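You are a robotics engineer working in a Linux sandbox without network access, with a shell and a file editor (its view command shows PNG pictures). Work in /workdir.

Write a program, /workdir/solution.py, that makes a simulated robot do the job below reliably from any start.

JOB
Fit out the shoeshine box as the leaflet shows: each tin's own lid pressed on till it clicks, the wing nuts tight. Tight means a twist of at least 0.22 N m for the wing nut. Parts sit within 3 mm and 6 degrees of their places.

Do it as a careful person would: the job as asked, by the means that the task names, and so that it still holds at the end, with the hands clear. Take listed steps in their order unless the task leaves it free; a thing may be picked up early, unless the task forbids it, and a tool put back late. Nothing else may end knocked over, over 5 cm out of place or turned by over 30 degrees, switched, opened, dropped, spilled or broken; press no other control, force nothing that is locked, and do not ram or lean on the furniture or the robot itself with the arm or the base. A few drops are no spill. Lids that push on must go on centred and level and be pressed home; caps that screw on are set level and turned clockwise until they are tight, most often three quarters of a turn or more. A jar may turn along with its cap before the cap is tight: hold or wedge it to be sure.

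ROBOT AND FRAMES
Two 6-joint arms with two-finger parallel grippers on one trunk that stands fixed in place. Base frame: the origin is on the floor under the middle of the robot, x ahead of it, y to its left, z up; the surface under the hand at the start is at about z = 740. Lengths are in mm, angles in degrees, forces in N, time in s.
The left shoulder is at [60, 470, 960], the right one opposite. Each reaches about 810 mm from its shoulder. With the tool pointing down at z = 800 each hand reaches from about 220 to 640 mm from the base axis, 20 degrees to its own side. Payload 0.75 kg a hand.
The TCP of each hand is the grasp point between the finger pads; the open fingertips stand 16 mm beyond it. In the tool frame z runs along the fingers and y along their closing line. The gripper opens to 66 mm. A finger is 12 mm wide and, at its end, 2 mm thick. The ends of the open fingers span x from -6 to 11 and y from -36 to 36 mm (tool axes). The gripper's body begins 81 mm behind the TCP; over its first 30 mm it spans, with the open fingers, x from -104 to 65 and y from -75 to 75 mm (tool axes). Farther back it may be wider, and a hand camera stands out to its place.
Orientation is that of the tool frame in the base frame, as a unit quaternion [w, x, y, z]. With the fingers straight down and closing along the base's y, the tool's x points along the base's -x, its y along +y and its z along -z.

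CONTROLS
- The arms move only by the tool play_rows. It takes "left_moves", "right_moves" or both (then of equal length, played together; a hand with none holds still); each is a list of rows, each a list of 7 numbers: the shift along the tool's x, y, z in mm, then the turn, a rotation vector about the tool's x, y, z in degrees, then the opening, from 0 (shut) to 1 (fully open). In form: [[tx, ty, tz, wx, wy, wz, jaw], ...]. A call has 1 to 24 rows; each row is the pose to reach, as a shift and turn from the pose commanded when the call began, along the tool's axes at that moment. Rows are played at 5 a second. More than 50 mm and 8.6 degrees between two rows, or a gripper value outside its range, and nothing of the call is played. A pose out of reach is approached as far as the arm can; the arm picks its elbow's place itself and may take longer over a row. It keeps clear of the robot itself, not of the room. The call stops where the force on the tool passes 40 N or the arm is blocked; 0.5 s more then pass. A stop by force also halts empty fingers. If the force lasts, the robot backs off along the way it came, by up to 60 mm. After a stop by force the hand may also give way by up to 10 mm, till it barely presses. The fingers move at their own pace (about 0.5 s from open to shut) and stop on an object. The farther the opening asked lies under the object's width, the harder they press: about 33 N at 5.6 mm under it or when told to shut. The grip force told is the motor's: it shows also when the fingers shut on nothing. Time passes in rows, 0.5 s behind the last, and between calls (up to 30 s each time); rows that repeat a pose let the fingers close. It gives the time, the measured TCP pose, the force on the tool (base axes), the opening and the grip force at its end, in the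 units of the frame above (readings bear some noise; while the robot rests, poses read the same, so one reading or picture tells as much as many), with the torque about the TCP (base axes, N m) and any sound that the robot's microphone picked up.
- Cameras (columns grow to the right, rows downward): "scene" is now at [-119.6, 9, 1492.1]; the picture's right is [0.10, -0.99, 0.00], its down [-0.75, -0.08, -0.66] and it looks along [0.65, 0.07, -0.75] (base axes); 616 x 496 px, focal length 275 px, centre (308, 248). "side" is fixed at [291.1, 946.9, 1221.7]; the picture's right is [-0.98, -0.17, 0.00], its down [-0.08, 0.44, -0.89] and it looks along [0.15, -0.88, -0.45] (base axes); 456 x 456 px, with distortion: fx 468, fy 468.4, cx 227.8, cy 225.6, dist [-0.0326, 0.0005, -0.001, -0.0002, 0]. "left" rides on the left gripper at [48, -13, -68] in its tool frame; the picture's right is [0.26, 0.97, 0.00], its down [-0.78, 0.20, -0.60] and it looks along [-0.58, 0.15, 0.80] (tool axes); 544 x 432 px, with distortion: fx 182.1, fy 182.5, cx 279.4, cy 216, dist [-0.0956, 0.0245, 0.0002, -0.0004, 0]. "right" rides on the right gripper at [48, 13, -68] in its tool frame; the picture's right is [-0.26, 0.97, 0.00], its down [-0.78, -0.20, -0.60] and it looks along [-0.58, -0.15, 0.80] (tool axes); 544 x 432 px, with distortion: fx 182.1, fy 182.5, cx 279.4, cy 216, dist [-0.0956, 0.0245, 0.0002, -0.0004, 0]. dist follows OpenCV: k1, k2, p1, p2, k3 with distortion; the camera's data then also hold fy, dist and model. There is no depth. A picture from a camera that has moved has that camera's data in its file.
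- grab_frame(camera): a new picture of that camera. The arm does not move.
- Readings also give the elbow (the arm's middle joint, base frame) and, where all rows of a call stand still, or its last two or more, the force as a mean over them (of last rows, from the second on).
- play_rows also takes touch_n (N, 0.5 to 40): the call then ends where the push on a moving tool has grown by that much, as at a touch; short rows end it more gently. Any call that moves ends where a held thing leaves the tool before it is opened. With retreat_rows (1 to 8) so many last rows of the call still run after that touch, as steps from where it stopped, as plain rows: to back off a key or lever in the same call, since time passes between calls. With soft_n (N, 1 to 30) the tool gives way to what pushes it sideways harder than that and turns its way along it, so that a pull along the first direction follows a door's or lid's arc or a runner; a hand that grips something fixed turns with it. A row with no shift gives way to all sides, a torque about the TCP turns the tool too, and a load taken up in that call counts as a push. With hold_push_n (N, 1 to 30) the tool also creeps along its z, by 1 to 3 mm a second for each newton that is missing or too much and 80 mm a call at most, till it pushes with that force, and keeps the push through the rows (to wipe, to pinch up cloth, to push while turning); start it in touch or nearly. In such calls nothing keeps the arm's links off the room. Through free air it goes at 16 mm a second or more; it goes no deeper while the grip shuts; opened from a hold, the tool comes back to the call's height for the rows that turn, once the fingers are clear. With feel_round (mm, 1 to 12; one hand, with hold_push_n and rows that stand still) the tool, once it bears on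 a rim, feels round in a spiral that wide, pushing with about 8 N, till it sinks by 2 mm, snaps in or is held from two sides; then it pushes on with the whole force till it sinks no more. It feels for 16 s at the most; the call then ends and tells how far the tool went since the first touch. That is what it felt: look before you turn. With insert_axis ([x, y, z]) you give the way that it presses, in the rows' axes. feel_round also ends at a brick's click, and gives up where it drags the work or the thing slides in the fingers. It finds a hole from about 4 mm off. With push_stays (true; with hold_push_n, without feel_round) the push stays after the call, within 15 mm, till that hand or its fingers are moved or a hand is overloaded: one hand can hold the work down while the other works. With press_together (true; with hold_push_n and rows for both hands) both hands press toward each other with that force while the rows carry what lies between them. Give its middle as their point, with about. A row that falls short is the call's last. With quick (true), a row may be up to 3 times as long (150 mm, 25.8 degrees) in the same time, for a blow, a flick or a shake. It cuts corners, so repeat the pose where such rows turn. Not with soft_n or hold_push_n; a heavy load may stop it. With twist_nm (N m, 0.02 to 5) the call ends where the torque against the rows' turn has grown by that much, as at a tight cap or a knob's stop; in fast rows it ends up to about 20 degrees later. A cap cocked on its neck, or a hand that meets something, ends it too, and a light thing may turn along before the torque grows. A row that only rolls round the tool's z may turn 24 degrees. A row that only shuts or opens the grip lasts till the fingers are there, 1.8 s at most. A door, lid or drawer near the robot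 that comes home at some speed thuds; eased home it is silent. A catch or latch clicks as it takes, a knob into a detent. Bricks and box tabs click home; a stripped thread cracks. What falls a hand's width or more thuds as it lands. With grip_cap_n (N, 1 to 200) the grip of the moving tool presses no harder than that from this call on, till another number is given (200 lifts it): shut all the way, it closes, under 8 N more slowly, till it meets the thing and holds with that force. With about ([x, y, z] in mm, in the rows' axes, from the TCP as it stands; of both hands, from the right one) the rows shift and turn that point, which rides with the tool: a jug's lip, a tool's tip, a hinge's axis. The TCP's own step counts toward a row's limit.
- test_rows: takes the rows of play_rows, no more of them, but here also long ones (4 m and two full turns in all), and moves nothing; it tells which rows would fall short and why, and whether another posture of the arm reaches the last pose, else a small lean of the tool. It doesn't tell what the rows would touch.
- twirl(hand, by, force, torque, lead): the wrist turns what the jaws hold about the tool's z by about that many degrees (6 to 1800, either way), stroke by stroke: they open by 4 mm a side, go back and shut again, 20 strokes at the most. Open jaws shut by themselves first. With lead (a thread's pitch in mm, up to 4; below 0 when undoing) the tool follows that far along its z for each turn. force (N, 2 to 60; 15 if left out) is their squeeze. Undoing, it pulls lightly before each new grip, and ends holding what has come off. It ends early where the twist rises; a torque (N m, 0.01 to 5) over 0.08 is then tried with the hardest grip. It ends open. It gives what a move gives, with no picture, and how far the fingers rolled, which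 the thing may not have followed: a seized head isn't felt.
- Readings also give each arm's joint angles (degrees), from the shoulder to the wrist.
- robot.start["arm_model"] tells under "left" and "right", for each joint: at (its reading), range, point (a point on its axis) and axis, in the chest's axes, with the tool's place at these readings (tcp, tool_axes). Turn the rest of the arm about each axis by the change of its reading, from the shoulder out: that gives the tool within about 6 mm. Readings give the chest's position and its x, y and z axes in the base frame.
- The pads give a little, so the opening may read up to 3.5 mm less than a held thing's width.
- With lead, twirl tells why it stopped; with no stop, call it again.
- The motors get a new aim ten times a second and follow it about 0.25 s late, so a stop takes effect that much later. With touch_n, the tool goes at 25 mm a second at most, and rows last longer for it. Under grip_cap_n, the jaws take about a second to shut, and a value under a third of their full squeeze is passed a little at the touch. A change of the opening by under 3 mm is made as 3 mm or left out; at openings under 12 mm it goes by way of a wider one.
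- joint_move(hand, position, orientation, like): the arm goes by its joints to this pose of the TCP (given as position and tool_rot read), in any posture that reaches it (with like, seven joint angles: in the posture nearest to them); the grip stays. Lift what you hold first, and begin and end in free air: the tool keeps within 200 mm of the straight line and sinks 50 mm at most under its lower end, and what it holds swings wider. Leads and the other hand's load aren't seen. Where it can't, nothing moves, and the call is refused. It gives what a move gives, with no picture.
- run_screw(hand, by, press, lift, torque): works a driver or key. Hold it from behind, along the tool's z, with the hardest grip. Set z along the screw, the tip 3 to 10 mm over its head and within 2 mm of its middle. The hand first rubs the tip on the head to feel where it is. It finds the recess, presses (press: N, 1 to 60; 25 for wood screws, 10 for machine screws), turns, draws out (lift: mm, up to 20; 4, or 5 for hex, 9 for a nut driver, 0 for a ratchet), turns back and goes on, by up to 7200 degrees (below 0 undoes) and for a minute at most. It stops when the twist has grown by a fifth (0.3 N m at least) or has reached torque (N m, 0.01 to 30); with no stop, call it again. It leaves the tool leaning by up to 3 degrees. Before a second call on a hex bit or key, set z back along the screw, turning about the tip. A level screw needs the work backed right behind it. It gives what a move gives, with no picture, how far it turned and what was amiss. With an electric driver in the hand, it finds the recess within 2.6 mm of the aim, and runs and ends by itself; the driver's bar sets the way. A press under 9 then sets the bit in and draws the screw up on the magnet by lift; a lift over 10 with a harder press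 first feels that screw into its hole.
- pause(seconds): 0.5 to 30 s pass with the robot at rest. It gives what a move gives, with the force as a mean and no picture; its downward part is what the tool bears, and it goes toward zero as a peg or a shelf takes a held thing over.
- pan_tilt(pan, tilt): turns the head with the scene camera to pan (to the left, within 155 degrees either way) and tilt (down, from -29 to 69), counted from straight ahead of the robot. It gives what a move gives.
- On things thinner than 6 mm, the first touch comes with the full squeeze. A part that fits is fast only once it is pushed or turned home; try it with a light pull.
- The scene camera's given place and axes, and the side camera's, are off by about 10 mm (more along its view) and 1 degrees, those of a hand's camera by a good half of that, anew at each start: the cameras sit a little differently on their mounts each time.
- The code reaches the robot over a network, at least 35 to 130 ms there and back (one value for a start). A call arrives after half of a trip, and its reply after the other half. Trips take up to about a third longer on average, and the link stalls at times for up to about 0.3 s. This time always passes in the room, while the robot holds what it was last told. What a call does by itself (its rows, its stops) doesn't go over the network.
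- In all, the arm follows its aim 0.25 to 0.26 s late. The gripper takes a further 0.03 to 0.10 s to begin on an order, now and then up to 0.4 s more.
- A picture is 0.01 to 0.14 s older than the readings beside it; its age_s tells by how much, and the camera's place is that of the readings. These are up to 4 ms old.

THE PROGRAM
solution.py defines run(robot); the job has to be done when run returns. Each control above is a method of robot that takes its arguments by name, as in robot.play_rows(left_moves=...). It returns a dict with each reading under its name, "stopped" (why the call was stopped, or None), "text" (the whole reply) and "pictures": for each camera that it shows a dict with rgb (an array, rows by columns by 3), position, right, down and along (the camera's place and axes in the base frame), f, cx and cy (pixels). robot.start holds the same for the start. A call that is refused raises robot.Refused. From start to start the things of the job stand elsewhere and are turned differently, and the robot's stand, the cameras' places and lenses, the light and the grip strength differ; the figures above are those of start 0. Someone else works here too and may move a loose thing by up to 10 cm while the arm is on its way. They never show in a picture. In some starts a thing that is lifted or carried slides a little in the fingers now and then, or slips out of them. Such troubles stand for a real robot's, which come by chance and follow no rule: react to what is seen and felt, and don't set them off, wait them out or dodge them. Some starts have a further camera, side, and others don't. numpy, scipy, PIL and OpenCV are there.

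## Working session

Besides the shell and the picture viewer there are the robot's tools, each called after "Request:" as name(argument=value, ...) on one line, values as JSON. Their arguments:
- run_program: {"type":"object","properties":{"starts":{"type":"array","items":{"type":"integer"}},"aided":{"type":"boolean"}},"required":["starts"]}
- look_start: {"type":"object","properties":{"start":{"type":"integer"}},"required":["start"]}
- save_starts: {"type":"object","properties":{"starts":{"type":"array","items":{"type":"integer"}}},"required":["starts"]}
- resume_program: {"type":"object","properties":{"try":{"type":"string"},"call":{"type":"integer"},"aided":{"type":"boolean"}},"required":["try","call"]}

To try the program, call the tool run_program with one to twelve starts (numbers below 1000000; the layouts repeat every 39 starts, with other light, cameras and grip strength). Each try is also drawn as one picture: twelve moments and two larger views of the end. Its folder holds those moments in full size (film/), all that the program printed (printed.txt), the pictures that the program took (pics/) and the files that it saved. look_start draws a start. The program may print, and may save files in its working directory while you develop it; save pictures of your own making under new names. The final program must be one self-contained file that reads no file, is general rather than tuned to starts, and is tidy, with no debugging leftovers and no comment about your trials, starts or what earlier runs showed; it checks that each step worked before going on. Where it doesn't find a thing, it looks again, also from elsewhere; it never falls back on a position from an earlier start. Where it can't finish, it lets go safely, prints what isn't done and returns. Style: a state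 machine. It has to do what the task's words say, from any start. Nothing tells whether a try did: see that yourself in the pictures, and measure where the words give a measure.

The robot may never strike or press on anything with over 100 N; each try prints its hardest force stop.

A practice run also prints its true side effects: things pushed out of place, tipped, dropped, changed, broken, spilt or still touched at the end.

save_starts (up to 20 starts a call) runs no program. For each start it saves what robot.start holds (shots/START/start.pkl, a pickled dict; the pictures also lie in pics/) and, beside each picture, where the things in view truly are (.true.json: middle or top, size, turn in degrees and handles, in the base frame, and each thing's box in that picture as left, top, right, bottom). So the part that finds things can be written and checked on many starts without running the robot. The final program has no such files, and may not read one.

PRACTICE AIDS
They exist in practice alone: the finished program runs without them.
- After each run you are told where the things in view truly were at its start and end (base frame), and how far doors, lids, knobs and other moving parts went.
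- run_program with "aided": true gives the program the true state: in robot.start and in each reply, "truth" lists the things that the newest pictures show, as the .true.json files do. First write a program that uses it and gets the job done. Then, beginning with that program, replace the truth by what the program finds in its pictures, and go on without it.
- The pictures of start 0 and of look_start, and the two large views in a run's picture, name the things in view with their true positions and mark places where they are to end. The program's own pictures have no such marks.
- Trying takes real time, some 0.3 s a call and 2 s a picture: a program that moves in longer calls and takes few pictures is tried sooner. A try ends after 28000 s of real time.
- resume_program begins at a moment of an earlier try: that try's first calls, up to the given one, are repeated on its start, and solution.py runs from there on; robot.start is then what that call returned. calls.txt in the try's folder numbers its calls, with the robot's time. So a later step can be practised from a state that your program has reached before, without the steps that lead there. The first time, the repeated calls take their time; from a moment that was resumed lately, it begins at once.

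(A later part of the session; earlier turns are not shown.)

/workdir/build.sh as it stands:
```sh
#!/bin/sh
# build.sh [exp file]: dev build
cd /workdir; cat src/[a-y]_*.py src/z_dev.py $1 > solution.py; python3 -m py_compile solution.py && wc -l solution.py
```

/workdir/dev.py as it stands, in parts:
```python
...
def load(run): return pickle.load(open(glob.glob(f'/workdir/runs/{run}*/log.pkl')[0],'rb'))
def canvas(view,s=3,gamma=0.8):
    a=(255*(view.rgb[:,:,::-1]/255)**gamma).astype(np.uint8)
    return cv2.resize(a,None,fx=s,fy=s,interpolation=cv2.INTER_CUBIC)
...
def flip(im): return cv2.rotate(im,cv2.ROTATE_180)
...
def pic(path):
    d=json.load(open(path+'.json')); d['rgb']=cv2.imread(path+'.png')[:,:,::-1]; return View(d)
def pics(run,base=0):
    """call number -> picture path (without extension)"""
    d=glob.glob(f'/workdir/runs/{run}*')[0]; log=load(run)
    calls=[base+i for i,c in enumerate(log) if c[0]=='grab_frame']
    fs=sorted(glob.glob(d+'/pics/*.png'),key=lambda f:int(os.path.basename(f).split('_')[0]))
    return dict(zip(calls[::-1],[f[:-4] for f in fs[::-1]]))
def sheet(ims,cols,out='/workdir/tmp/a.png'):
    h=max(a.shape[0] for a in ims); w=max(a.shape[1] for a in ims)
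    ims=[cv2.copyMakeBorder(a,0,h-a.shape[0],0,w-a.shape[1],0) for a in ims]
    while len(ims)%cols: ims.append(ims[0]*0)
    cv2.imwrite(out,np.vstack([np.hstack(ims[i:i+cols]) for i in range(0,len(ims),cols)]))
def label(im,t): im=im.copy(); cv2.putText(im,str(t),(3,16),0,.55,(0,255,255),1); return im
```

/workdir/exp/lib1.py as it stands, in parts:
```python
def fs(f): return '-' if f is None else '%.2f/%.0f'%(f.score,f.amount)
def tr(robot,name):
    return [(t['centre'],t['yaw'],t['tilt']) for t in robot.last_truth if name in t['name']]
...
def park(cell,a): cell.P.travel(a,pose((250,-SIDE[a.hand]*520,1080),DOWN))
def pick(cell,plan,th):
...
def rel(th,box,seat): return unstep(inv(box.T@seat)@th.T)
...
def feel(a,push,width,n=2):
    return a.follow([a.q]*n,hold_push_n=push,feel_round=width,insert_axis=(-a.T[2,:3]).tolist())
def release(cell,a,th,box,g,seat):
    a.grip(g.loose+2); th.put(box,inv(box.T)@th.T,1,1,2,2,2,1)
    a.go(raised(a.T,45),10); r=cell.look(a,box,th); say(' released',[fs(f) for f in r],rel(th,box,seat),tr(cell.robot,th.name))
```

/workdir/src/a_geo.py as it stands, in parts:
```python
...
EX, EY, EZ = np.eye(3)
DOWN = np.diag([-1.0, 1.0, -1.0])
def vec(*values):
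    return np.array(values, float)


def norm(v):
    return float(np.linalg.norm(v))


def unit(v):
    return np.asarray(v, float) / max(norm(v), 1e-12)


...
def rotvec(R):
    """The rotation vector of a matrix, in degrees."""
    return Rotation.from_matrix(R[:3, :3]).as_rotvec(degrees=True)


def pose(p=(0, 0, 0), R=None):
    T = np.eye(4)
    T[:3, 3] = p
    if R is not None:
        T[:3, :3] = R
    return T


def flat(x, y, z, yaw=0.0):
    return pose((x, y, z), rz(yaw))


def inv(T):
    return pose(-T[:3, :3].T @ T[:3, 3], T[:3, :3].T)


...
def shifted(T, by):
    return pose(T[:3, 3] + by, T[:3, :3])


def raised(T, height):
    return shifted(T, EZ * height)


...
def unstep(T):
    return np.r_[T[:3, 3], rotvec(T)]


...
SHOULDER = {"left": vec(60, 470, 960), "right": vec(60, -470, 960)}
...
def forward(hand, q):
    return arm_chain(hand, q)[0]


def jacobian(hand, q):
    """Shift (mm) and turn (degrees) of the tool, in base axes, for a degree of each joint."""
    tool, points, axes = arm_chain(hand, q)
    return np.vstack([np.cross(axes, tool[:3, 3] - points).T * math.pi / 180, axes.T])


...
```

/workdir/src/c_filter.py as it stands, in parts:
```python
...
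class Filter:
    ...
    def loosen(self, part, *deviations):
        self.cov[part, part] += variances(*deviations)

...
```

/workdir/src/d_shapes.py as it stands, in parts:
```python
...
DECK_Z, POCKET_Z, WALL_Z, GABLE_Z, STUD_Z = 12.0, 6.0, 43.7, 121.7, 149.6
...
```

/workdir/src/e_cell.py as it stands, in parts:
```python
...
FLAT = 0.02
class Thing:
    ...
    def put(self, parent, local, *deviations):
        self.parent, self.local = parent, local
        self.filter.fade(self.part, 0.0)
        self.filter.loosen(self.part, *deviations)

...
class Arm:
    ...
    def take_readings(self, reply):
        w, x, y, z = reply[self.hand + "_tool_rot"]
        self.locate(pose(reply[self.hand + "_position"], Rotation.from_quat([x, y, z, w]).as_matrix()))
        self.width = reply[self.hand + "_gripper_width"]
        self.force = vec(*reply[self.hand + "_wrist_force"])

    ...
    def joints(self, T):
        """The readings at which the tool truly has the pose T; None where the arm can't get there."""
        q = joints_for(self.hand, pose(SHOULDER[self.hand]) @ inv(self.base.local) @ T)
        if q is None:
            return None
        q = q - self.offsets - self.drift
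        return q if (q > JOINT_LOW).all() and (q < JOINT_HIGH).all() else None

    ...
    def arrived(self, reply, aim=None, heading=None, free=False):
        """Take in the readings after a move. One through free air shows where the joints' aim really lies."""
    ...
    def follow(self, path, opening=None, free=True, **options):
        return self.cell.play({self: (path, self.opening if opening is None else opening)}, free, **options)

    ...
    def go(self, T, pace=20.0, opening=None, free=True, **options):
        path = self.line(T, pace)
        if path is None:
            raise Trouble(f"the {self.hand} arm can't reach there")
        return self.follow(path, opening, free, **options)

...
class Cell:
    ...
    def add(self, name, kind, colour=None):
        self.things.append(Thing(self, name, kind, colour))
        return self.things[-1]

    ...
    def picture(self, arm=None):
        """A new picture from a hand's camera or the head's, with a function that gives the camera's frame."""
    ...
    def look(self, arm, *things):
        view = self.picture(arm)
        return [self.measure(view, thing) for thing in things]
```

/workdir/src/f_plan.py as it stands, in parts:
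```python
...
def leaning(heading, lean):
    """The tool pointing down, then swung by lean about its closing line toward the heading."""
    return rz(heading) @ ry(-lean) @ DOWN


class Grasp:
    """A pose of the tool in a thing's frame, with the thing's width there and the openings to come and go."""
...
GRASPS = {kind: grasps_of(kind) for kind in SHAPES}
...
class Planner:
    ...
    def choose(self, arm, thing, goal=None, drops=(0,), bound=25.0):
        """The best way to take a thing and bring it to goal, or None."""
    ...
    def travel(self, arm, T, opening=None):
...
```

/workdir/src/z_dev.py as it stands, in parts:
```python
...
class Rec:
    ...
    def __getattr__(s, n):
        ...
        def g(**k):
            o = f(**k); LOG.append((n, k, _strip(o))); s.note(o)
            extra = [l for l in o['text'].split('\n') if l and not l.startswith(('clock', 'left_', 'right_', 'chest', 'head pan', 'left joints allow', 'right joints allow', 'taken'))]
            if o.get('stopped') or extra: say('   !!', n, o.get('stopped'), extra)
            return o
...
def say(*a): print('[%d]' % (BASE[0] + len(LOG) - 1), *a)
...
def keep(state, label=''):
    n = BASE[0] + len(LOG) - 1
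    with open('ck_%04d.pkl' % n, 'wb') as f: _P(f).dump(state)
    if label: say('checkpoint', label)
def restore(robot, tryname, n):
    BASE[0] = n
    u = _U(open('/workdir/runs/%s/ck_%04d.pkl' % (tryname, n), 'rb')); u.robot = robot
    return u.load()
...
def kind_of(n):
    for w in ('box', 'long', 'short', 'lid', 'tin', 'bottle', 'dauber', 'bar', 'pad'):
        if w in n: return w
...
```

Request:
resume_program(try="016_start36", call=141, aided=true)

```text
start 36: the program ran to its end; ended at 368 s after 59 calls; force stops 0; side effects: none; picture: runs/017_start36/film.png
truly, at the start (base frame, mm): shoeshine box middle [470.0, -5.0, 815.0], turned -80.0 degrees; long divider middle [451.0, -223.0, 764.0], turned -2.0 degrees; short divider middle [449.0, -265.0, 764.0], turned -2.0 degrees; short divider middle [448.0, -307.0, 764.0], turned -2.0 degrees; small black polish tin middle [379.0, 315.0, 751.0], turned -66.0 degrees; small brown polish tin middle [507.0, 215.0, 751.0], turned 48.0 degrees; small neutral polish tin middle [522.0, 357.0, 751.0], turned -41.0 degrees; blue-capped bottle middle [602.0, 310.0, 784.0], turned -179.0 degrees; red-capped bottle middle [621.0, 56.0, 784.0], turned -19.0 degrees; round dauber middle [527.0, -479.0, 782.0], turned 22.0 degrees; round dauber middle [719.0, -403.0, 782.0], turned 73.0 degrees; footrest bar middle [285.0, -14.0, 748.0], turned -92.0 degrees; rubber-topped foot pad middle [395.0, -400.0, 760.0], turned 0.0 degrees; black tin lid middle [520.0, 446.0, 745.0], turned -95.0 degrees; brown tin lid middle [331.0, 215.0, 745.0], turned -179.0 degrees; neutral tin lid middle [269.0, 361.0, 745.0], turned -102.0 degrees
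truly, at the end (base frame, mm): shoeshine box middle [475.0, -7.0, 815.0], turned -80.0 degrees; long divider middle [474.0, -7.0, 770.0], turned 100.0 degrees; short divider middle [482.0, -53.0, 770.0], turned 10.0 degrees; short divider middle [466.0, 39.0, 770.0], turned -170.0 degrees; small black polish tin middle [435.0, -13.0, 756.0], turned -148.0 degrees; small brown polish tin middle [421.0, 79.0, 756.0], turned -164.0 degrees; small neutral polish tin middle [522.0, 357.0, 751.0], turned -41.0 degrees; blue-capped bottle middle [602.0, 310.0, 784.0], turned -179.0 degrees; red-capped bottle middle [621.0, 56.0, 784.0], turned -19.0 degrees; round dauber middle [527.0, -479.0, 782.0], turned 22.0 degrees; round dauber middle [719.0, -403.0, 782.0], turned 73.0 degrees; footrest bar middle [285.0, -14.0, 748.0], turned -92.0 degrees; rubber-topped foot pad middle [395.0, -400.0, 760.0], turned 0.0 degrees; black tin lid middle [435.0, -13.0, 764.0], turned 142.0 degrees; brown tin lid middle [421.0, 79.0, 764.0], turned 159.0 degrees; neutral tin lid middle [269.0, 361.0, 745.0], turned -102.0 degrees
right_mean force', 'right_wrist_torque', 'right_gripper_width', 'right_grip_force', 'right_joint angles', 'right_elbow', "left joints allow a turn about the tool's z of", 'chest position', 'chest axes', 'head pan, tilt', 'heard', 'truth', 'pictures'])
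[169]   pressed [-10.49   1.53   2.23  -0.15  -2.71  -0.42] [ 8.   -7.28  0.56] [-10.3  12.8  28.4] [([437.0, -14.0, 764.0], 144.0, 1), ([331.0, 215.0, 745.0], -179.0, 0), ([269.0, 361.0, 745.0], -102.0, 0)] 
[172]  after ['0.51/203', '0.61/67'] [0.19 0.45 1.87 4.17 4.42 0.2 ] [([434.0, -12.0, 764.0], 142.0, 0)]
[172] checkpoint placed
[172] brown tin lid 8
[180] pick brown tin lid left lean -15 0.76/68 0.84/66 0.81/63 err [-1.    1.05 -0.78 -0.34 -0.03  0.22] w 56.6 56.6 inhand [ 0.29  1.56 -0.61 -0.41 -0.67  0.  ]
[182]  hover ['0.72/319', '-', '0.74/65'] [ 0.48 -1.8  44.79 -0.58 -0.26  0.11] [ -1.31  -0.05 -12.39  -1.48   0.01 -65.11]
[184]  hover ['0.70/256', '-', '0.74/64'] [-1.44 -1.43 21.84 -0.19 -0.1  -0.26] [ -1.34  -0.03 -12.44  -1.47  -0.02 -65.11]
[186]  hover ['0.68/230', '0.77/63'] [-0.1  -1.33 13.75  0.1  -0.2  -0.07] [-5.1  7.1  2.7]
[188]  down ['0.68/207', '0.78/60'] [ 0.45 -0.03  8.75  0.55 -0.25 -0.1 ] [-2.3  3.1  3.1] [([418.0, 81.0, 774.0], 159.0, 2)]
[191]  released ['0.79/361', '0.50/60'] [ 0.56  1.63  6.48 -0.39  0.28 -0.08] [([419.0, 80.0, 765.0], 159.0, 0)]
[191] press (10, 110, 6.0)
[196]    !! play_rows None ['heard: snap']
[196]   pressed [-1.68 -3.7  -0.97  0.86 -0.47  0.32] [ 3.12 -2.49  1.25] [-13.3  13.4  27.3] [([435.0, -13.0, 764.0], 142.0, 0), ([422.0, 78.0, 764.0], 159.0, 0), ([269.0, 361.0, 745.0], -102.0, 0)] dict_keys(['stopped', 'text', 'clock', 'left_position', 'left_tool_rot', 'left_wrist_force', 'left_mean force', 'left_wrist_torque', 'left_gripper_width', 'left_grip_force', 'left_joint angles', 'left_elbow', 'right_position', 'right_tool_rot', 'right_wrist_force', 'right_mean force', 'right_wrist_torque', 'right_gripper_width', 'right_grip_force', 'right_joint angles', 'right_elbow', "left joints allow a turn about the tool's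 z of", 'chest position', 'chest axes', 'head pan, tilt', 'heard', 'truth', 'pictures'])
[197]   pressed [-1.86 -4.03 -0.93  1.   -0.55  0.3 ] [ 3.44 -2.69  1.24] [-12.2  13.4  27.4] [([435.0, -13.0, 764.0], 142.0, 0), ([422.0, 78.0, 764.0], 159.0, 0), ([269.0, 361.0, 745.0], -102.0, 0)] 
[200]  after ['0.70/215', '0.66/35'] [-1.5   1.55 -0.6   0.28 -2.24 -0.08] [([421.0, 79.0, 764.0], 159.0, 0)]
[200] checkpoint placed
calls 60 real 77 cpu 5
```

```bash
cd /workdir && cut -c1-230 runs/017_start36/printed.txt | head -14; ./py - <<'E'
from dev import *
P=pics('017',141); print(sorted(P))
ims=[]
for n in sorted(P):
    if n in (146,150,155,159,161,164,172,176,180,188,191,200):
        v=pic(P[n]); im=canvas(v,3,0.6)[3*100:3*290,3*190:3*380]; ims.append(label(cv2.resize(flip(im),(380,380),interpolation=cv2.INTER_AREA),n))
sheet(ims,4)
log=load('017')
for i,c in enumerate(log):
    if 'hold_push_n' in c[1]: print(141+i,c[2]['heard'],c[2]['clock'],c[2]['left_mean force'])
E
```

```text
[142] black tin lid 7
[152] pick black tin lid left lean 15 0.80/78 0.77/78 0.79/76 err [ 0.03 -0.76 -1.18  0.14  0.38  0.17] w 56.6 56.6 inhand [-0.4  -0.33  0.32 -0.07  0.07 -0.  ]
[155]  hover ['0.76/339', '0.73/32', '0.72/76'] [-0.    1.2  43.54 -0.04 -0.24  0.04] [ -0.47   1.25 -16.38   0.18   2.78  50.45]
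[157]  hover ['0.72/262', '0.67/27', '0.68/76'] [-0.56  1.82 20.98  0.12  0.2   0.01] [ -0.72   1.15 -16.13   0.16   3.29  50.45]
[159]  hover ['0.70/234', '0.64/76'] [-1.22  2.08 13.2   0.19  0.53  0.09] [-5.8  8.7  1.4]
[161]  down ['0.71/220', '0.67/76'] [-0.12  1.82  7.48  0.11  0.28  0.17] [-3.9  4.4  3. ] [([432.0, -8.0, 773.0], 145.0, 0)]
[164]  released ['0.79/373', '0.51/76'] [-1.55  2.04  5.17  2.19  1.54  0.17] [([432.0, -9.0, 765.0], 145.0, 0)]
[164] press (15, 30, 6.0)
[168]    !! play_rows None ['heard: snap']
[168]   pressed [-8.07  1.61  1.59 -0.13 -2.2  -0.31] [ 6.46 -5.3   0.55] [-11.7  14.8  26.3] [([435.0, -12.0, 764.0], 144.0, 1), ([331.0, 215.0, 745.0], -179.0, 0), ([269.0, 361.0, 745.0], -102.0, 0)] dict_keys(['stopped', 'text'
[169]   pressed [-10.49   1.53   2.23  -0.15  -2.71  -0.42] [ 8.   -7.28  0.56] [-10.3  12.8  28.4] [([437.0, -14.0, 764.0], 144.0, 1), ([331.0, 215.0, 745.0], -179.0, 0), ([269.0, 361.0, 745.0], -102.0, 0)] 
[172]  after ['0.51/203', '0.61/67'] [0.19 0.45 1.87 4.17 4.42 0.2 ] [([434.0, -12.0, 764.0], 142.0, 0)]
[172] checkpoint placed
[172] brown tin lid 8
[146, 148, 152, 155, 157, 159, 161, 164, 166, 172, 174, 176, 180, 182, 184, 186, 188, 191, 194, 200]
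168 snap 317.0 [-6.77, 8.83, 17.44]Traceback (most recent call last):
  File "<stdin>", line 10, in <module>
KeyError: 'heard'
```

View /workdir/tmp/a.png

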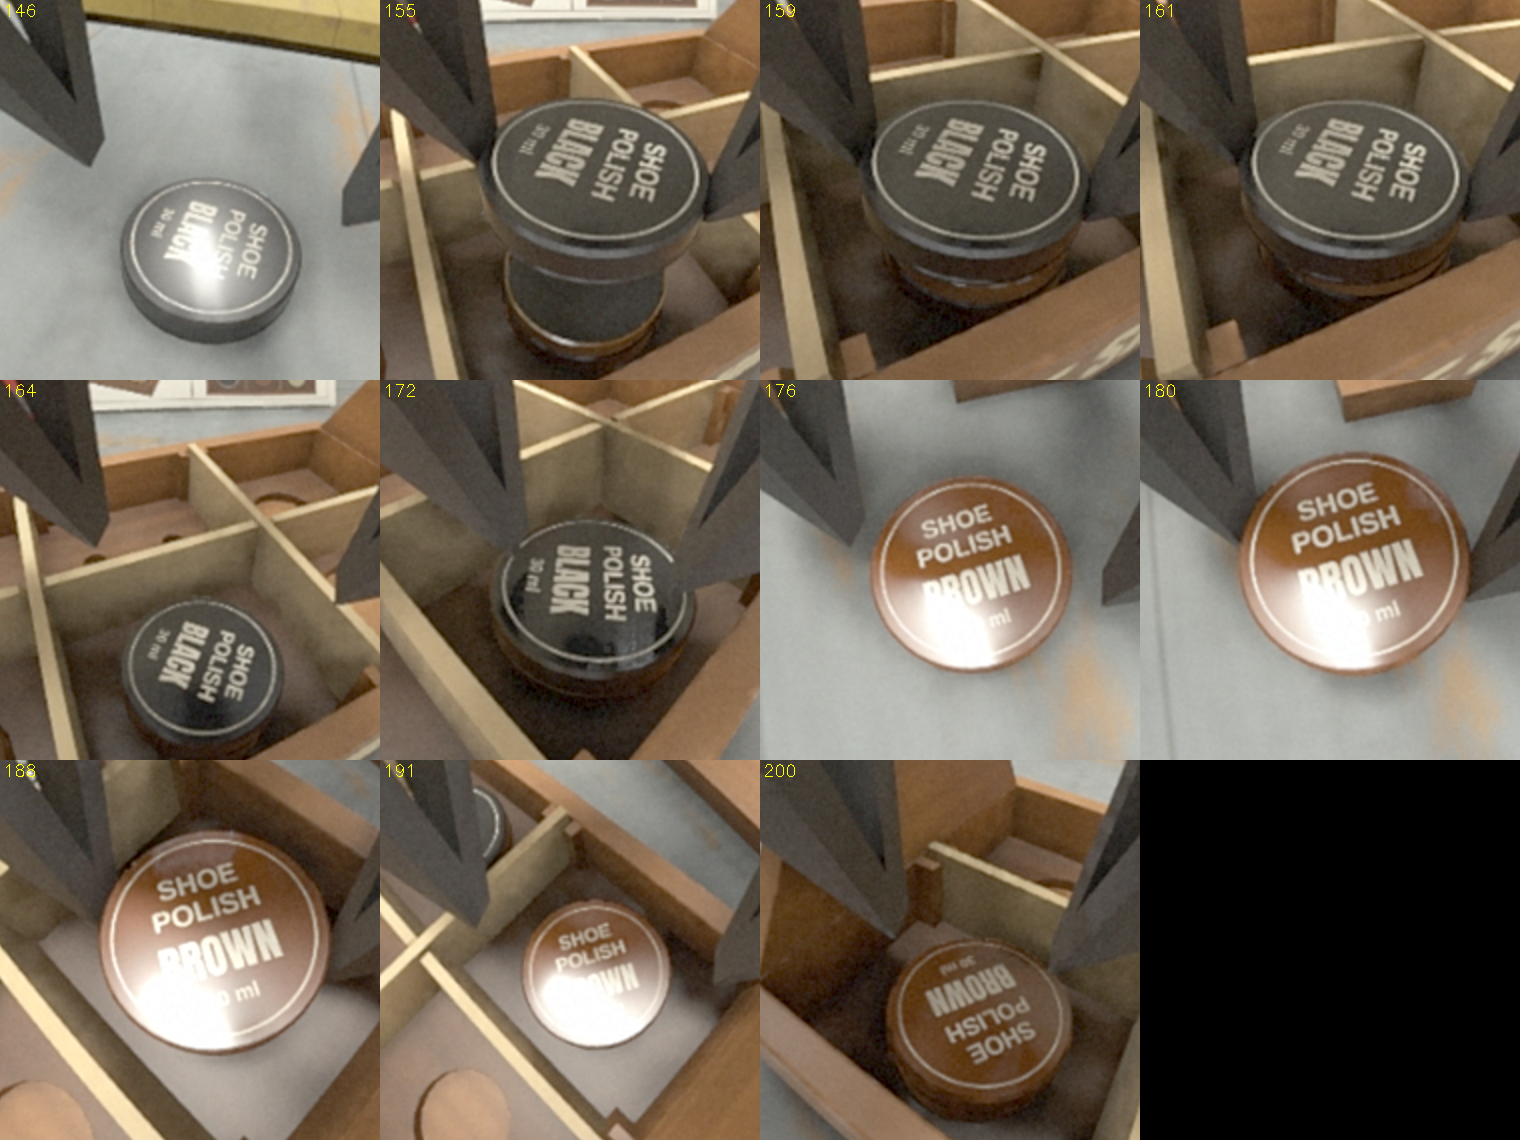

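```bash
cd /workdir && cat > exp/e9.py <<'E'
def main(robot):
    cell,T=restore(robot,'017_start36',200); P=cell.P; L=cell.arms['left']; R=cell.arms['right']; box=T['box'][0]
    out=[]
    for a,spot,hd,lean in ((L,(430,400,740),-40,0),(L,(560,170,740),0,20),(R,(300,-250,740),80,-15)):
        if a is R: park(cell,L)
        tool=pose(spot,leaning(hd,lean))@pose((-2.4,0,-16))
        P.travel(a,raised(tool,20),0); a.go(raised(tool,0),4)
        inward=unit((SHOULDER[a.hand]-spot)*vec(1,1,0)); side=np.cross(EZ,inward)
        for dz,di,ds in ((2,0,0),(5,0,0),(8,0,0),(8,3,0),(11,5,0),(11,5,3),(11,5,-3),(14,8,0),(17,12,0),(5,2,0)):
            tgt=a.joints(shifted(tool,-dz*EZ+di*inward+ds*side)); cmd=a.q+a.slack
            row=np.r_[unstep(inv(forward(a.hand,cmd))@forward(a.hand,tgt)),0].tolist()
            o=robot.play_rows(**{a.hand+'_moves':[row]*3}); a.take_readings(o); a.slack=tgt-a.q
            if o['stopped']: a.arrived(o); break
            out.append((a.hand,a.q,tgt,a.force,o[a.hand+'_wrist_torque'])); say(dz,di,ds,a.force,(a.T-tool)[:3,3],a.slack)
        a.go(raised(tool,40),10)
    pickle.dump(out,open('k.pkl','wb'))
    park(cell,R)
    for th,a,slot in ((T['bottle'][0],L,flat(-95,39,6)),(T['dauber'][0],R,flat(-21,39,6)),(T['dauber'][1],R,flat(21,39,6))):
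        plan=P.choose(a,th,box.T@slot); seat=slot@plan.place.twin
        pick(cell,plan,th)
        tool=lambda h: raised(box.T@seat@inv(th.local),h)
        P.travel(a,tool(50)); r=cell.look(a,box,th); say(' hover',[fs(f) for f in r],rel(th,box,seat))
        a.go(tool(22),6); r=cell.look(a,box,th); say(' hover',[fs(f) for f in r],rel(th,box,seat))
        a.go(tool(12),3); r=cell.look(a,box,th); say(' hover',[fs(f) for f in r],rel(th,box,seat),a.force)
        keep((cell,T,th,seat,plan))
        a.go(tool(8),2); say(' low',rel(th,box,seat))
        o=feel(a,4,3); cell.filter.loosen(th.part,.3,.3,.5,.5,.5,.5)
        r=cell.look(a,box,th); say(' felt',[fs(f) for f in r],rel(th,box,seat),a.force,tr(robot,th.name),robot.clock)
        release(cell,a,th,box,plan.grasp,seat)
        keep((cell,T),'placed')
        if a is L: park(cell,L)
E
./build.sh "exp/lib1.py exp/e9.py"
```

```text
1367 solution.py
```

Request:
resume_program(try="017_start36", call=200, aided=true)

```text
start 36: the program ran to its end; ended at 549 s after 92 calls; force stops 2, the hardest at 44 N; side effects: none; picture: runs/018_start36/film.png
truly, at the start (base frame, mm): shoeshine box middle [470.0, -5.0, 815.0], turned -80.0 degrees; long divider middle [451.0, -223.0, 764.0], turned -2.0 degrees; short divider middle [449.0, -265.0, 764.0], turned -2.0 degrees; short divider middle [448.0, -307.0, 764.0], turned -2.0 degrees; small black polish tin middle [379.0, 315.0, 751.0], turned -66.0 degrees; small brown polish tin middle [507.0, 215.0, 751.0], turned 48.0 degrees; small neutral polish tin middle [522.0, 357.0, 751.0], turned -41.0 degrees; blue-capped bottle middle [602.0, 310.0, 784.0], turned -179.0 degrees; red-capped bottle middle [621.0, 56.0, 784.0], turned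 -19.0 degrees; round dauber middle [527.0, -479.0, 782.0], turned 22.0 degrees; round dauber middle [719.0, -403.0, 782.0], turned 73.0 degrees; footrest bar middle [285.0, -14.0, 748.0], turned -92.0 degrees; rubber-topped foot pad middle [395.0, -400.0, 760.0], turned 0.0 degrees; black tin lid middle [520.0, 446.0, 745.0], turned -95.0 degrees; brown tin lid middle [331.0, 215.0, 745.0], turned -179.0 degrees; neutral tin lid middle [269.0, 361.0, 745.0], turned -102.0 degrees
truly, at the end (base frame, mm): shoeshine box middle [473.0, -8.0, 815.0], turned -80.0 degrees; long divider middle [472.0, -8.0, 770.0], turned 100.0 degrees; short divider middle [481.0, -54.0, 770.0], turned 10.0 degrees; short divider middle [464.0, 38.0, 770.0], turned -170.0 degrees; small black polish tin middle [433.0, -14.0, 756.0], turned -147.0 degrees; small neutral polish tin middle [522.0, 357.0, 751.0], turned -41.0 degrees; blue-capped bottle middle [494.0, 91.0, 789.0], turned -119.0 degrees; red-capped bottle middle [621.0, 56.0, 784.0], turned -19.0 degrees; round dauber middle [507.0, 19.0, 787.0], turned 35.0 degrees; round dauber middle [496.0, -37.0, 783.0], turned 144.0 degrees; footrest bar middle [285.0, -14.0, 748.0], turned -92.0 degrees; rubber-topped foot pad middle [395.0, -400.0, 760.0], turned 0.0 degrees; black tin lid middle [433.0, -14.0, 764.0], turned 142.0 degrees; brown tin lid middle [419.0, 77.0, 764.0], turned 160.0 degrees; neutral tin lid middle [269.0, 361.0, 745.0], turned -102.0 degrees; wing nut middle [322.0, -303.0, 750.0], turned -168.0 degrees
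]  hover ['0.81/144', '0.65/53'] [ 0.33 -0.74 12.66 -0.12 -0.01  0.11] [-0.9 -0.5  2. ]
[267]    !! play_rows None ['stops so far: 2, the hardest at 44 N']
[267]  low [ 0.41 -0.21  8.42 -0.02 -0.29  0.03]
[268]    !! play_rows None ['the right tool went since the first touch: [-2.3, -2.5, -2.1]', 'stops so far: 2, the hardest at 44 N']
[269]  felt ['0.76/112', '0.51/45'] [-1.63 -0.67 -2.29  0.17 -0.61  0.44] [-5.5 -5.4  5.2] [([507.0, 19.0, 787.0], 35.0, 1), ([719.0, -403.0, 782.0], 73.0, 0)] 506.6
[270]    !! play_rows None ['stops so far: 2, the hardest at 44 N']
[271]    !! play_rows None ['stops so far: 2, the hardest at 44 N']
[272]  released ['0.81/152', '0.65/55'] [-2.06 -0.11 -2.41  0.61  0.47  0.47] [([507.0, 19.0, 787.0], 35.0, 1), ([719.0, -403.0, 782.0], 73.0, 0)]
[272] checkpoint placed
[273]    !! play_rows None ['stops so far: 2, the hardest at 44 N']
[275]    !! play_rows None ['stops so far: 2, the hardest at 44 N']
[277]    !! play_rows None ['stops so far: 2, the hardest at 44 N']
[278]    !! play_rows None ['stops so far: 2, the hardest at 44 N']
[279]    !! play_rows None ['stops so far: 2, the hardest at 44 N']
[280] pick round dauber right lean 30 0.77/56 0.75/58 0.63/53 err [-2.52  1.1  -0.21 -0.24  0.03 -0.09] w 21.1 21.1 inhand [-0.31  0.02  1.48 -1.39 -1.13  0.  ]
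[281]    !! play_rows None ['stops so far: 2, the hardest at 44 N']
[282]  hover ['0.85/216', '0.64/54'] [-2.42  2.46 47.39 -0.06 -0.05  0.21]
[283]    !! play_rows None ['stops so far: 2, the hardest at 44 N']
[284]  hover ['0.86/197', '0.59/53'] [ 1.71 -4.1  21.8  -0.39 -0.21 -0.35]
[285]    !! play_rows None ['stops so far: 2, the hardest at 44 N']
[286]  hover ['0.85/179', '0.59/53'] [ 0.6   0.05 11.15  0.04  0.1  -0.2 ] [1.2 1.5 2.9]
[287]    !! play_rows None ['stops so far: 2, the hardest at 44 N']
[287]  low [ 1.16 -0.5   8.18 -0.25 -0.21  0.05]
[288]    !! play_rows None ['the right tool went since the first touch: [-1.8, -2.3, -1.7]', 'stops so far: 2, the hardest at 44 N']
[289]  felt ['0.86/168', '0.51/51'] [ 0.6  -0.78  4.8   0.48 -0.79  0.69] [4.3 5.3 7.7] [([507.0, 19.0, 787.0], 35.0, 0), ([517.0, -21.0, 794.0], 106.0, 2)] 546.3
[290]    !! play_rows None ['stops so far: 2, the hardest at 44 N']
[291]    !! play_rows None ['stops so far: 2, the hardest at 44 N']
[292]  released ['0.86/196', '0.29/49'] [-5.43 -2.52 -3.21  0.35  0.45  0.45] [([507.0, 19.0, 787.0], 35.0, 0), ([496.0, -37.0, 783.0], 144.0, 39)]
[292] checkpoint placed
calls 93 real 192 cpu 3
```

```bash
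cd /workdir && sed -i "s|'right joints allow', 'taken'))|'right joints allow', 'taken', 'stops so far'))|" src/z_dev.py; grep -v "\['stops so far" runs/018_start36/printed.txt | cut -c1-200 | head -52; ./py - <<'E'
from dev import *
out=pickle.load(open('runs/018_start36/k.pkl','rb'))
tau=[];lag=[]
for h,q,t,F,M in out:
    J=jacobian(h,q); tau.append(-(J[:3].T@F/1000*180/math.pi+J[3:].T@np.array(M))); lag.append(t-q)
tau=np.array(tau);lag=np.array(lag)
for j in range(6):
    A=np.c_[np.radians(lag[:,j]),np.ones(len(lag))]; c=np.linalg.lstsq(A,tau[:,j],rcond=None)[0]; print(j,c,(A@c-tau[:,j]).std(),tau[:,j].std())
E
```

```text
[204] 2 0 0 [-1.6  0.2 19.7] [ 3.19 -1.25  2.24] [ 0.03  0.35  0.62 -0.4  -0.77  0.22]
[205] 5 0 0 [-3.9  1.5 27. ] [ 3.29 -1.22  2.14] [ 0.05  0.88  0.43 -0.45 -0.88  0.27]
[206] 8 0 0 [-7.9  2.5 35.3] [ 3.39 -1.11  2.05] [ 0.08  1.38  0.33 -0.48 -1.16  0.32]
[207] 8 3 0 [-5.6  1.1 36.4] [ 3.28 -1.06  2.04] [ 0.04  1.2   0.72 -0.36 -1.02  0.18]
[212] 2 0 0 [10.  -3.4  9. ] [8.3  2.2  4.26] [ 0.74  0.34  0.44 -0.2   0.68  0.09]
[213] 5 0 0 [ 5.1  0.2 14.7] [8.4  2.32 4.15] [ 0.72  0.71  0.29 -0.09  0.53 -0.08]
[214] 8 0 0 [ 4.5 -1.3 17.5] [8.4  2.34 4.15] [ 0.73  1.14  0.05 -0.12  0.49 -0.15]
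[215] 8 3 0 [ 8.9 -3.7 13. ] [8.2  2.4  4.25] [ 0.72  0.83  0.62  0.06  0.59 -0.64]
[216] 11 5 0 [ 7.4 -3.4 15.8] [8.02 2.56 4.27] [ 0.79  1.15  0.56 -0.09  0.91 -0.61]
[217] 11 5 3 [ 3.2  2.  15.6] [8.   2.57 4.25] [ 1.06  1.17  0.47  0.12  1.01 -0.63]
[218] 11 5 -3 [ 5.9 -2.4 16.6] [8.01 2.57 4.25] [ 0.4   1.1   0.62  0.31  0.79 -1.26]
[219] 14 8 0 [ 8.2 -3.5 17.1] [7.81 2.72 4.06] [ 0.76  1.16  1.08  0.08  0.7  -0.8 ]
[220] 17 12 0 [11.4 -5.4 16.9] [7.52 2.92 4.16] [ 0.81  1.26  1.43  0.17  0.99 -0.84]
[221] 5 2 0 [2.  1.5 9.7] [7.79 2.82 4.15] [ 0.72  0.79 -0.05  0.38  1.39 -0.11]
[226] 2 0 0 [-4.7 -2.9 27.7] [-1.55 -0.2   2.08] [-0.2   0.8  -0.38 -0.   -0.37 -0.29]
[227] 5 0 0 [-7.2 -4.7 34.9] [-1.46 -0.23  2.07] [-0.25  1.3  -0.48  0.09 -0.69 -0.37]
[238] pick blue-capped bottle left lean 10 0.60/70 0.61/74 0.63/74 err [ 1.11 -0.26  0.92 -0.1   0.13 -0.17] w 26.9 26.9 inhand [-0.92 -1.4   0.22 -0.05  1.02  0.  ]
[240]  hover ['0.59/307', '0.68/75'] [-1.29  1.26 49.54  0.03  0.39 -0.46]
[242]  hover ['0.57/228', '0.67/76'] [-1.55  1.33 21.97  0.09  0.1   0.17]
[244]  hover ['0.56/179', '0.71/76'] [-2.93  2.11  9.79  0.43  0.7   0.14] [-6.3  6.   0.7]
[245]  low [ 1.2   1.02  8.82  0.25 -0.07  0.25]
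[246]    !! play_rows None ['the left tool went since the first touch: [-3.0, -2.3, 0.9]', 'stops so far: 2, the hardest at 44 N']
[247]  felt ['0.62/164', '0.54/74'] [ 0.72 -3.1   0.55  0.57 -0.9  -0.52] [-4.7  7.   4.8] [([493.0, 90.0, 790.0], -121.0, 1)] 458.1
[250]  released ['0.68/285', '0.69/73'] [-1.06 -2.48  1.93  0.2   0.64 -0.82] [([494.0, 91.0, 789.0], -119.0, 0)]
[250] checkpoint placed
[259] pick round dauber right lean 35 0.79/58 0.79/60 0.71/50 err [ 0.17  0.76  0.21 -0.08  0.22  0.03] w 20.8 20.5 inhand [ 1.52 -0.67  1.14 -1.13 -2.62 -0.  ]
[262]  hover ['0.78/234', '0.69/50'] [ 1.98 -3.96 50.61  0.03 -0.47 -0.92]
[264]  hover ['0.80/172', '0.65/50'] [ 0.39  0.11 22.25 -0.18  0.01 -0.11]
[266]  hover ['0.81/144', '0.65/53'] [ 0.33 -0.74 12.66 -0.12 -0.01  0.11] [-0.9 -0.5  2. ]
[267]  low [ 0.41 -0.21  8.42 -0.02 -0.29  0.03]
[268]    !! play_rows None ['the right tool went since the first touch: [-2.3, -2.5, -2.1]', 'stops so far: 2, the hardest at 44 N']
[269]  felt ['0.76/112', '0.51/45'] [-1.63 -0.67 -2.29  0.17 -0.61  0.44] [-5.5 -5.4  5.2] [([507.0, 19.0, 787.0], 35.0, 1), ([719.0, -403.0, 782.0], 73.0, 0)] 506.6
[272]  released ['0.81/152', '0.65/55'] [-2.06 -0.11 -2.41  0.61  0.47  0.47] [([507.0, 19.0, 787.0], 35.0, 1), ([719.0, -403.0, 782.0], 73.0, 0)]
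[272] checkpoint placed
[280] pick round dauber right lean 30 0.77/56 0.75/58 0.63/53 err [-2.52  1.1  -0.21 -0.24  0.03 -0.09] w 21.1 21.1 inhand [-0.31  0.02  1.48 -1.39 -1.13  0.  ]
[282]  hover ['0.85/216', '0.64/54'] [-2.42  2.46 47.39 -0.06 -0.05  0.21]
[284]  hover ['0.86/197', '0.59/53'] [ 1.71 -4.1  21.8  -0.39 -0.21 -0.35]
[286]  hover ['0.85/179', '0.59/53'] [ 0.6   0.05 11.15  0.04  0.1  -0.2 ] [1.2 1.5 2.9]
[287]  low [ 1.16 -0.5   8.18 -0.25 -0.21  0.05]
[288]    !! play_rows None ['the right tool went since the first touch: [-1.8, -2.3, -1.7]', 'stops so far: 2, the hardest at 44 N']
[289]  felt ['0.86/168', '0.51/51'] [ 0.6  -0.78  4.8   0.48 -0.79  0.69] [4.3 5.3 7.7] [([507.0, 19.0, 787.0], 35.0, 0), ([517.0, -21.0, 794.0], 106.0, 2)] 546.3
[292]  released ['0.86/196', '0.29/49'] [-5.43 -2.52 -3.21  0.35  0.45  0.45] [([507.0, 19.0, 787.0], 35.0, 0), ([496.0, -37.0, 783.0], 144.0, 39)]
[292] checkpoint placed
calls 93 real 192 cpu 3
0 [80.61  0.09] 0.28000714561876194 0.6359296392192301
1 [278.38   4.81] 1.0163775900724745 1.801062235198593
2 [225.71   3.29] 1.7505280411263358 2.5459878402141563
3 [39.42  0.49] 0.2391843658481623 0.2963925802606245
4 [112.86  -0.13] 1.0136902215695274 1.9191717011064258
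5 [ 7.97 -0.07] 0.042883272259298846 0.07601140164340284
```

```bash
cd /workdir && ./py - <<'E'
from dev import *
P=pics('016',77)
v=pic(P[85]); im=canvas(v,4,0.8)[4*130:4*350,4*130:4*560]
cv2.imwrite('tmp/a.png',im)
for px in ((0,0),): pass
pickle.dump(v,open('/dev/null','wb')) if 0 else None
print(P[85]); log=load('018')
for i,c in enumerate(log):
    for t in c[2].get('truth',[]):
        if 'nut' in t['name']: print(i,c[0],t)
E
```

```text
/workdir/runs/016_start36/pics/105_scene
```

View /workdir/tmp/a.png

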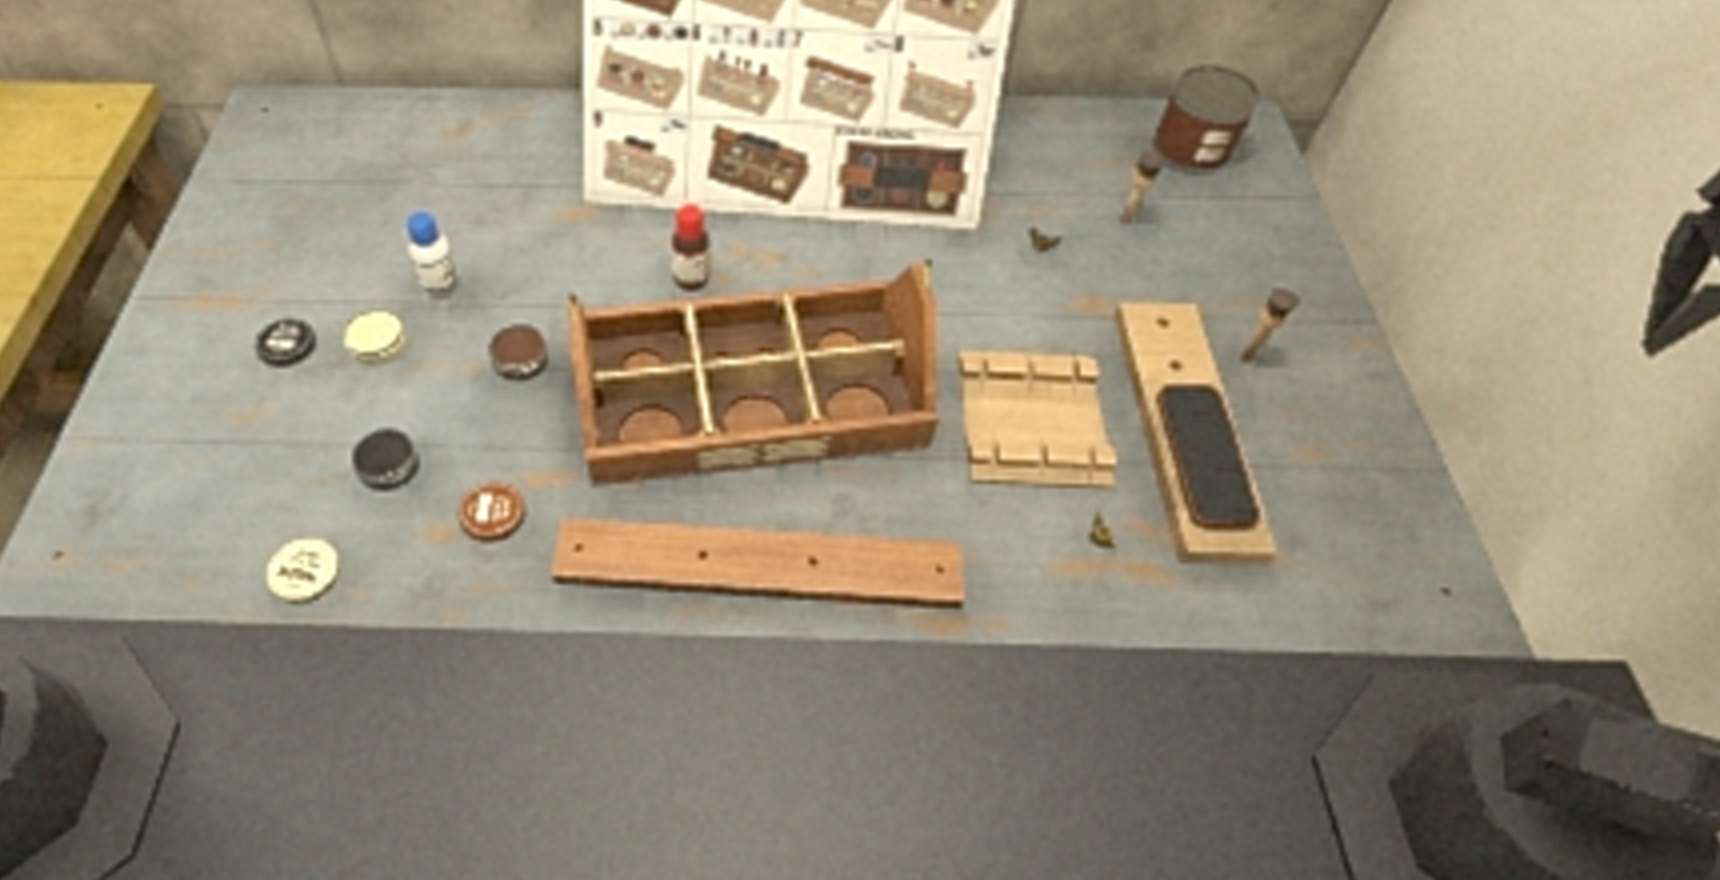

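```bash
cd /workdir && cat >> exp/lib1.py <<'E'
def chase(a,goal,tol=0.4,n=6):
    """goal(): tool pose; corrects till the point of interest is within tol"""
    for k in range(n):
        e=a.T[:3,3]-goal()[:3,3]; r=rotvec(a.T[:3,:3].T@goal()[:3,:3])
        if norm(e[:2])<tol and abs(e[2])<1.0 and norm(r)<0.25: break
        a.go(goal(),3)
    return k,e
E
cat > exp/e10.py <<'E'
def main(robot):
    cell,T=restore(robot,'018_start36',292); P=cell.P; L=cell.arms['left']; R=cell.arms['right']; box=T['box'][0]
    T['dauber'][1].local=None
    R.go(raised(R.T,50)); park(cell,R)
    th=T['bar'][0]; slot=flat(0,0,GABLE_Z); a=L
    plan=P.choose(a,th,box.T@slot); seat=slot@plan.place.twin
    pick(cell,plan,th); cell.filter.loosen(box.part,3,3,0,0,0,1)
    tool=lambda h: raised(box.T@seat@inv(th.local),h)
    P.travel(a,tool(55)); r=cell.look(a,box,th); say(' hover',[fs(f) for f in r],rel(th,box,seat))
    a.go(tool(36),6); r=cell.look(a,box,th); say(' hover',[fs(f) for f in r],rel(th,box,seat))
    say(chase(a,lambda:tool(31))); r=cell.look(a,box,th); say(' hover',[fs(f) for f in r],rel(th,box,seat),a.force,tr(robot,th.name))
    keep((cell,T,th,seat,plan))
    for h in (29,27,25,22):
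        a.go(tool(h),2,free=False); say(h,rel(th,box,seat),a.force)
    cell.filter.loosen(th.part,.3,.3,.3,.5,2,.3); r=cell.look(a,box,th); say(' down',[fs(f) for f in r],rel(th,box,seat),a.force,tr(robot,th.name))
    for k in range(2):
        o=feel(a,6,3); cell.filter.loosen(th.part,.3,.3,.5,.5,3,.5)
        r=cell.look(a,box,th); say(' felt',[fs(f) for f in r],rel(th,box,seat),a.force,tr(robot,th.name),robot.clock)
        if rel(th,box,seat)[2]<3: break
    release(cell,a,th,box,plan.grasp,seat)
    park(cell,L)
    P.travel(R,pose((322,-303,800),DOWN)); v=cell.picture(R); say(tr(robot,'nut'),[t for t in robot.last_truth if 'nut' in t['name']])
    keep((cell,T),'placed')
E
./build.sh "exp/lib1.py exp/e10.py"
```

```text
1366 solution.py
```

Request:
resume_program(try="018_start36", call=292, aided=true)

```text
start 36: the program ran to its end; ended at 618 s after 37 calls; force stops 2, the hardest at 44 N; side effects: none; picture: runs/019_start36/film.png
truly, at the start (base frame, mm): shoeshine box middle [470.0, -5.0, 815.0], turned -80.0 degrees; long divider middle [451.0, -223.0, 764.0], turned -2.0 degrees; short divider middle [449.0, -265.0, 764.0], turned -2.0 degrees; short divider middle [448.0, -307.0, 764.0], turned -2.0 degrees; small black polish tin middle [379.0, 315.0, 751.0], turned -66.0 degrees; small brown polish tin middle [507.0, 215.0, 751.0], turned 48.0 degrees; small neutral polish tin middle [522.0, 357.0, 751.0], turned -41.0 degrees; blue-capped bottle middle [602.0, 310.0, 784.0], turned -179.0 degrees; red-capped bottle middle [621.0, 56.0, 784.0], turned -19.0 degrees; round dauber middle [527.0, -479.0, 782.0], turned 22.0 degrees; round dauber middle [719.0, -403.0, 782.0], turned 73.0 degrees; footrest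 bar middle [285.0, -14.0, 748.0], turned -92.0 degrees; rubber-topped foot pad middle [395.0, -400.0, 760.0], turned 0.0 degrees; black tin lid middle [520.0, 446.0, 745.0], turned -95.0 degrees; brown tin lid middle [331.0, 215.0, 745.0], turned -179.0 degrees; neutral tin lid middle [269.0, 361.0, 745.0], turned -102.0 degrees
truly, at the end (base frame, mm): shoeshine box middle [475.0, -10.0, 815.0], turned -79.0 degrees; long divider middle [474.0, -10.0, 770.0], turned 101.0 degrees; short divider middle [483.0, -56.0, 770.0], turned 11.0 degrees; short divider middle [466.0, 36.0, 770.0], turned -169.0 degrees; small neutral polish tin middle [522.0, 357.0, 751.0], turned -41.0 degrees; blue-capped bottle middle [495.0, 89.0, 789.0], turned -118.0 degrees; red-capped bottle middle [621.0, 56.0, 784.0], turned -19.0 degrees; round dauber middle [509.0, 18.0, 787.0], turned 35.0 degrees; round dauber middle [498.0, -39.0, 782.0], turned 147.0 degrees; footrest bar middle [475.0, -9.0, 870.0], turned -79.0 degrees; rubber-topped foot pad middle [395.0, -400.0, 760.0], turned 0.0 degrees; black tin lid middle [435.0, -16.0, 764.0], turned 143.0 degrees; brown tin lid middle [420.0, 75.0, 764.0], turned 160.0 degrees; neutral tin lid middle [269.0, 361.0, 745.0], turned -102.0 degrees; wing nut middle [322.0, -303.0, 750.0], turned -168.0 degrees; wing nut middle [679.0, -308.0, 750.0], turned 57.0 degrees
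[304] pick footrest bar left lean -25 0.68/122 0.64/123 0.88/113 err [ 0.   -0.5  -1.32  0.25 -0.07 -0.4 ] w 53.4 53.4 inhand [ 2.06 -0.8   0.1  -0.02 -0.07 -0.14]
[306]  hover ['0.87/113', '0.88/112'] [ 8.21 -2.87 54.93 -0.1  -0.09 -0.38]
[308]  hover ['0.87/124', '0.87/112'] [-1.9   4.26 31.84  0.43 -0.47 -0.34]
[314] (5, array([ 0.15, -0.88,  0.28]))
[315]  hover ['0.87/152', '0.87/112'] [-0.06 -0.22 31.71 -0.17  0.19 -0.08] [-5.1  5.3 -1.7] [([473.0, -8.0, 901.0], -80.0, 0)]
[316] 29 [-1.05 -0.87 29.85  0.14 -0.01  0.05] [-6.4  6.  -1.3]
[317] 27 [-0.71 -0.99 27.38  0.06  0.25  0.02] [ 12.3 -11.7  -2.9]
[318] 25 [-0.7  -1.12 26.97 -0.05  0.16 -0.05] [ 11.9 -12.1  -1.9]
[319] 22 [-0.46 -1.23 26.14 -0.29  0.1   0.01] [ 11.4 -10.4  -2.5]
[320]  down ['0.87/156', '0.88/112'] [-0.08 -0.76 26.04 -0.28  0.08  0.03] [ 11.4 -10.4  -2.5] [([474.0, -8.0, 895.0], -80.0, 0)]
[321]    !! play_rows None ['the left tool went since the first touch: [-0.2, 0.3, -3.0]']
[322]  felt ['0.79/235', '0.86/101'] [-0.32 -0.37  0.33 -0.72 -0.09  0.19] [-5.1  6.1  7.2] [([474.0, -9.0, 870.0], -79.0, 0)] 604.2
[325]  released ['0.86/319', '0.93/119'] [ 0.28 -0.26  0.66 -0.07  0.01  0.14] [([475.0, -9.0, 870.0], -79.0, 0)]
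[329] [([322.0, -303.0, 750.0], -168.0, 0), ([679.0, -308.0, 750.0], 57.0, 0)] [{'name': 'wing nut', 'centre': [322.0, -303.0, 750.0], 'size': [36.0, 18.0, 20.0], 'yaw': -168.0, 'tilt': 0, 'foot_top_z': [740.0, 760.0]}, {'name': 'wing nut', 'centre': [679.0, -308.0, 750.0], 'size': [36.0, 18.0, 20.0], 'yaw': 57.0, 'tilt': 0, 'foot_top_z': [740.0, 760.0]}]
[329] checkpoint placed
calls 38 real 56 cpu 1
```

```bash
cd /workdir && sed -i "s|for w in ('box', 'long', 'short', 'lid', 'tin', 'bottle', 'dauber', 'bar', 'pad'):|for w in ('box', 'long', 'short', 'lid', 'tin', 'bottle', 'dauber', 'bar', 'pad', 'nut'):|" src/z_dev.py tmp/lay.py && cat > exp/e11.py <<'E'
def main(robot):
    cell,T=restore(robot,'019_start36',329); P=cell.P; L=cell.arms['left']; R=a=cell.arms['right']; box=T['box'][0]; bar=T['bar'][0]
    th=cell.add('nut1','nut'); th.put(None,flat(322,-303,740,-168),1,1,FLAT,FLAT,FLAT,3)
    g=Grasp((0,0,4),0,16.5,14); g.tool=pose((0,0,4+14),DOWN); GRASPS['nut']=[g]
    slot=flat(148,0,GABLE_Z+16)
    plan=P.choose(a,th,box.T@slot); pick(cell,plan,th)
    best=min(range(0,360,5),key=lambda y:abs(a.joints(box.T@slot@flat(0,0,0,y)@inv(th.local))[5]+150) if a.joints(box.T@slot@flat(0,0,0,y)@inv(th.local)) is not None else 999)
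    seat=slot@flat(0,0,0,best)
    tool=lambda h: raised(box.T@seat@inv(th.local),h)
    P.travel(a,tool(45)); r=cell.look(a,box,bar,th); say(' hover',[fs(f) for f in r],rel(th,box,seat),a.q)
    a.go(tool(25),6); r=cell.look(a,box,bar,th); say(' hover',[fs(f) for f in r],rel(th,box,seat))
    say(chase(a,lambda:tool(15))); r=cell.look(a,box,bar,th); say(' hover',[fs(f) for f in r],rel(th,box,seat),a.force,tr(robot,'nut'))
    keep((cell,T,th,seat,plan))
    o=a.follow([a.q]*12,hold_push_n=3); cell.picture(a); say(' down',rel(th,box,seat),a.force,tr(robot,'nut'))
    for k in range(5):
        o=robot.play_rows(right_moves=[[0,0,0,0,0,12*(i+1),0] for i in range(5)],hold_push_n=3,twist_nm=0.3); a.arrived(o); cell.picture(a)
        say(' turn',rel(th,box,seat),a.q[5],a.force,o['right_wrist_torque'],a.width,tr(robot,'nut'))
        if o['stopped']: break
    keep((cell,T,th,seat,plan),'turned')
E
./build.sh "exp/lib1.py exp/e11.py"
```

```text
1362 solution.py
```

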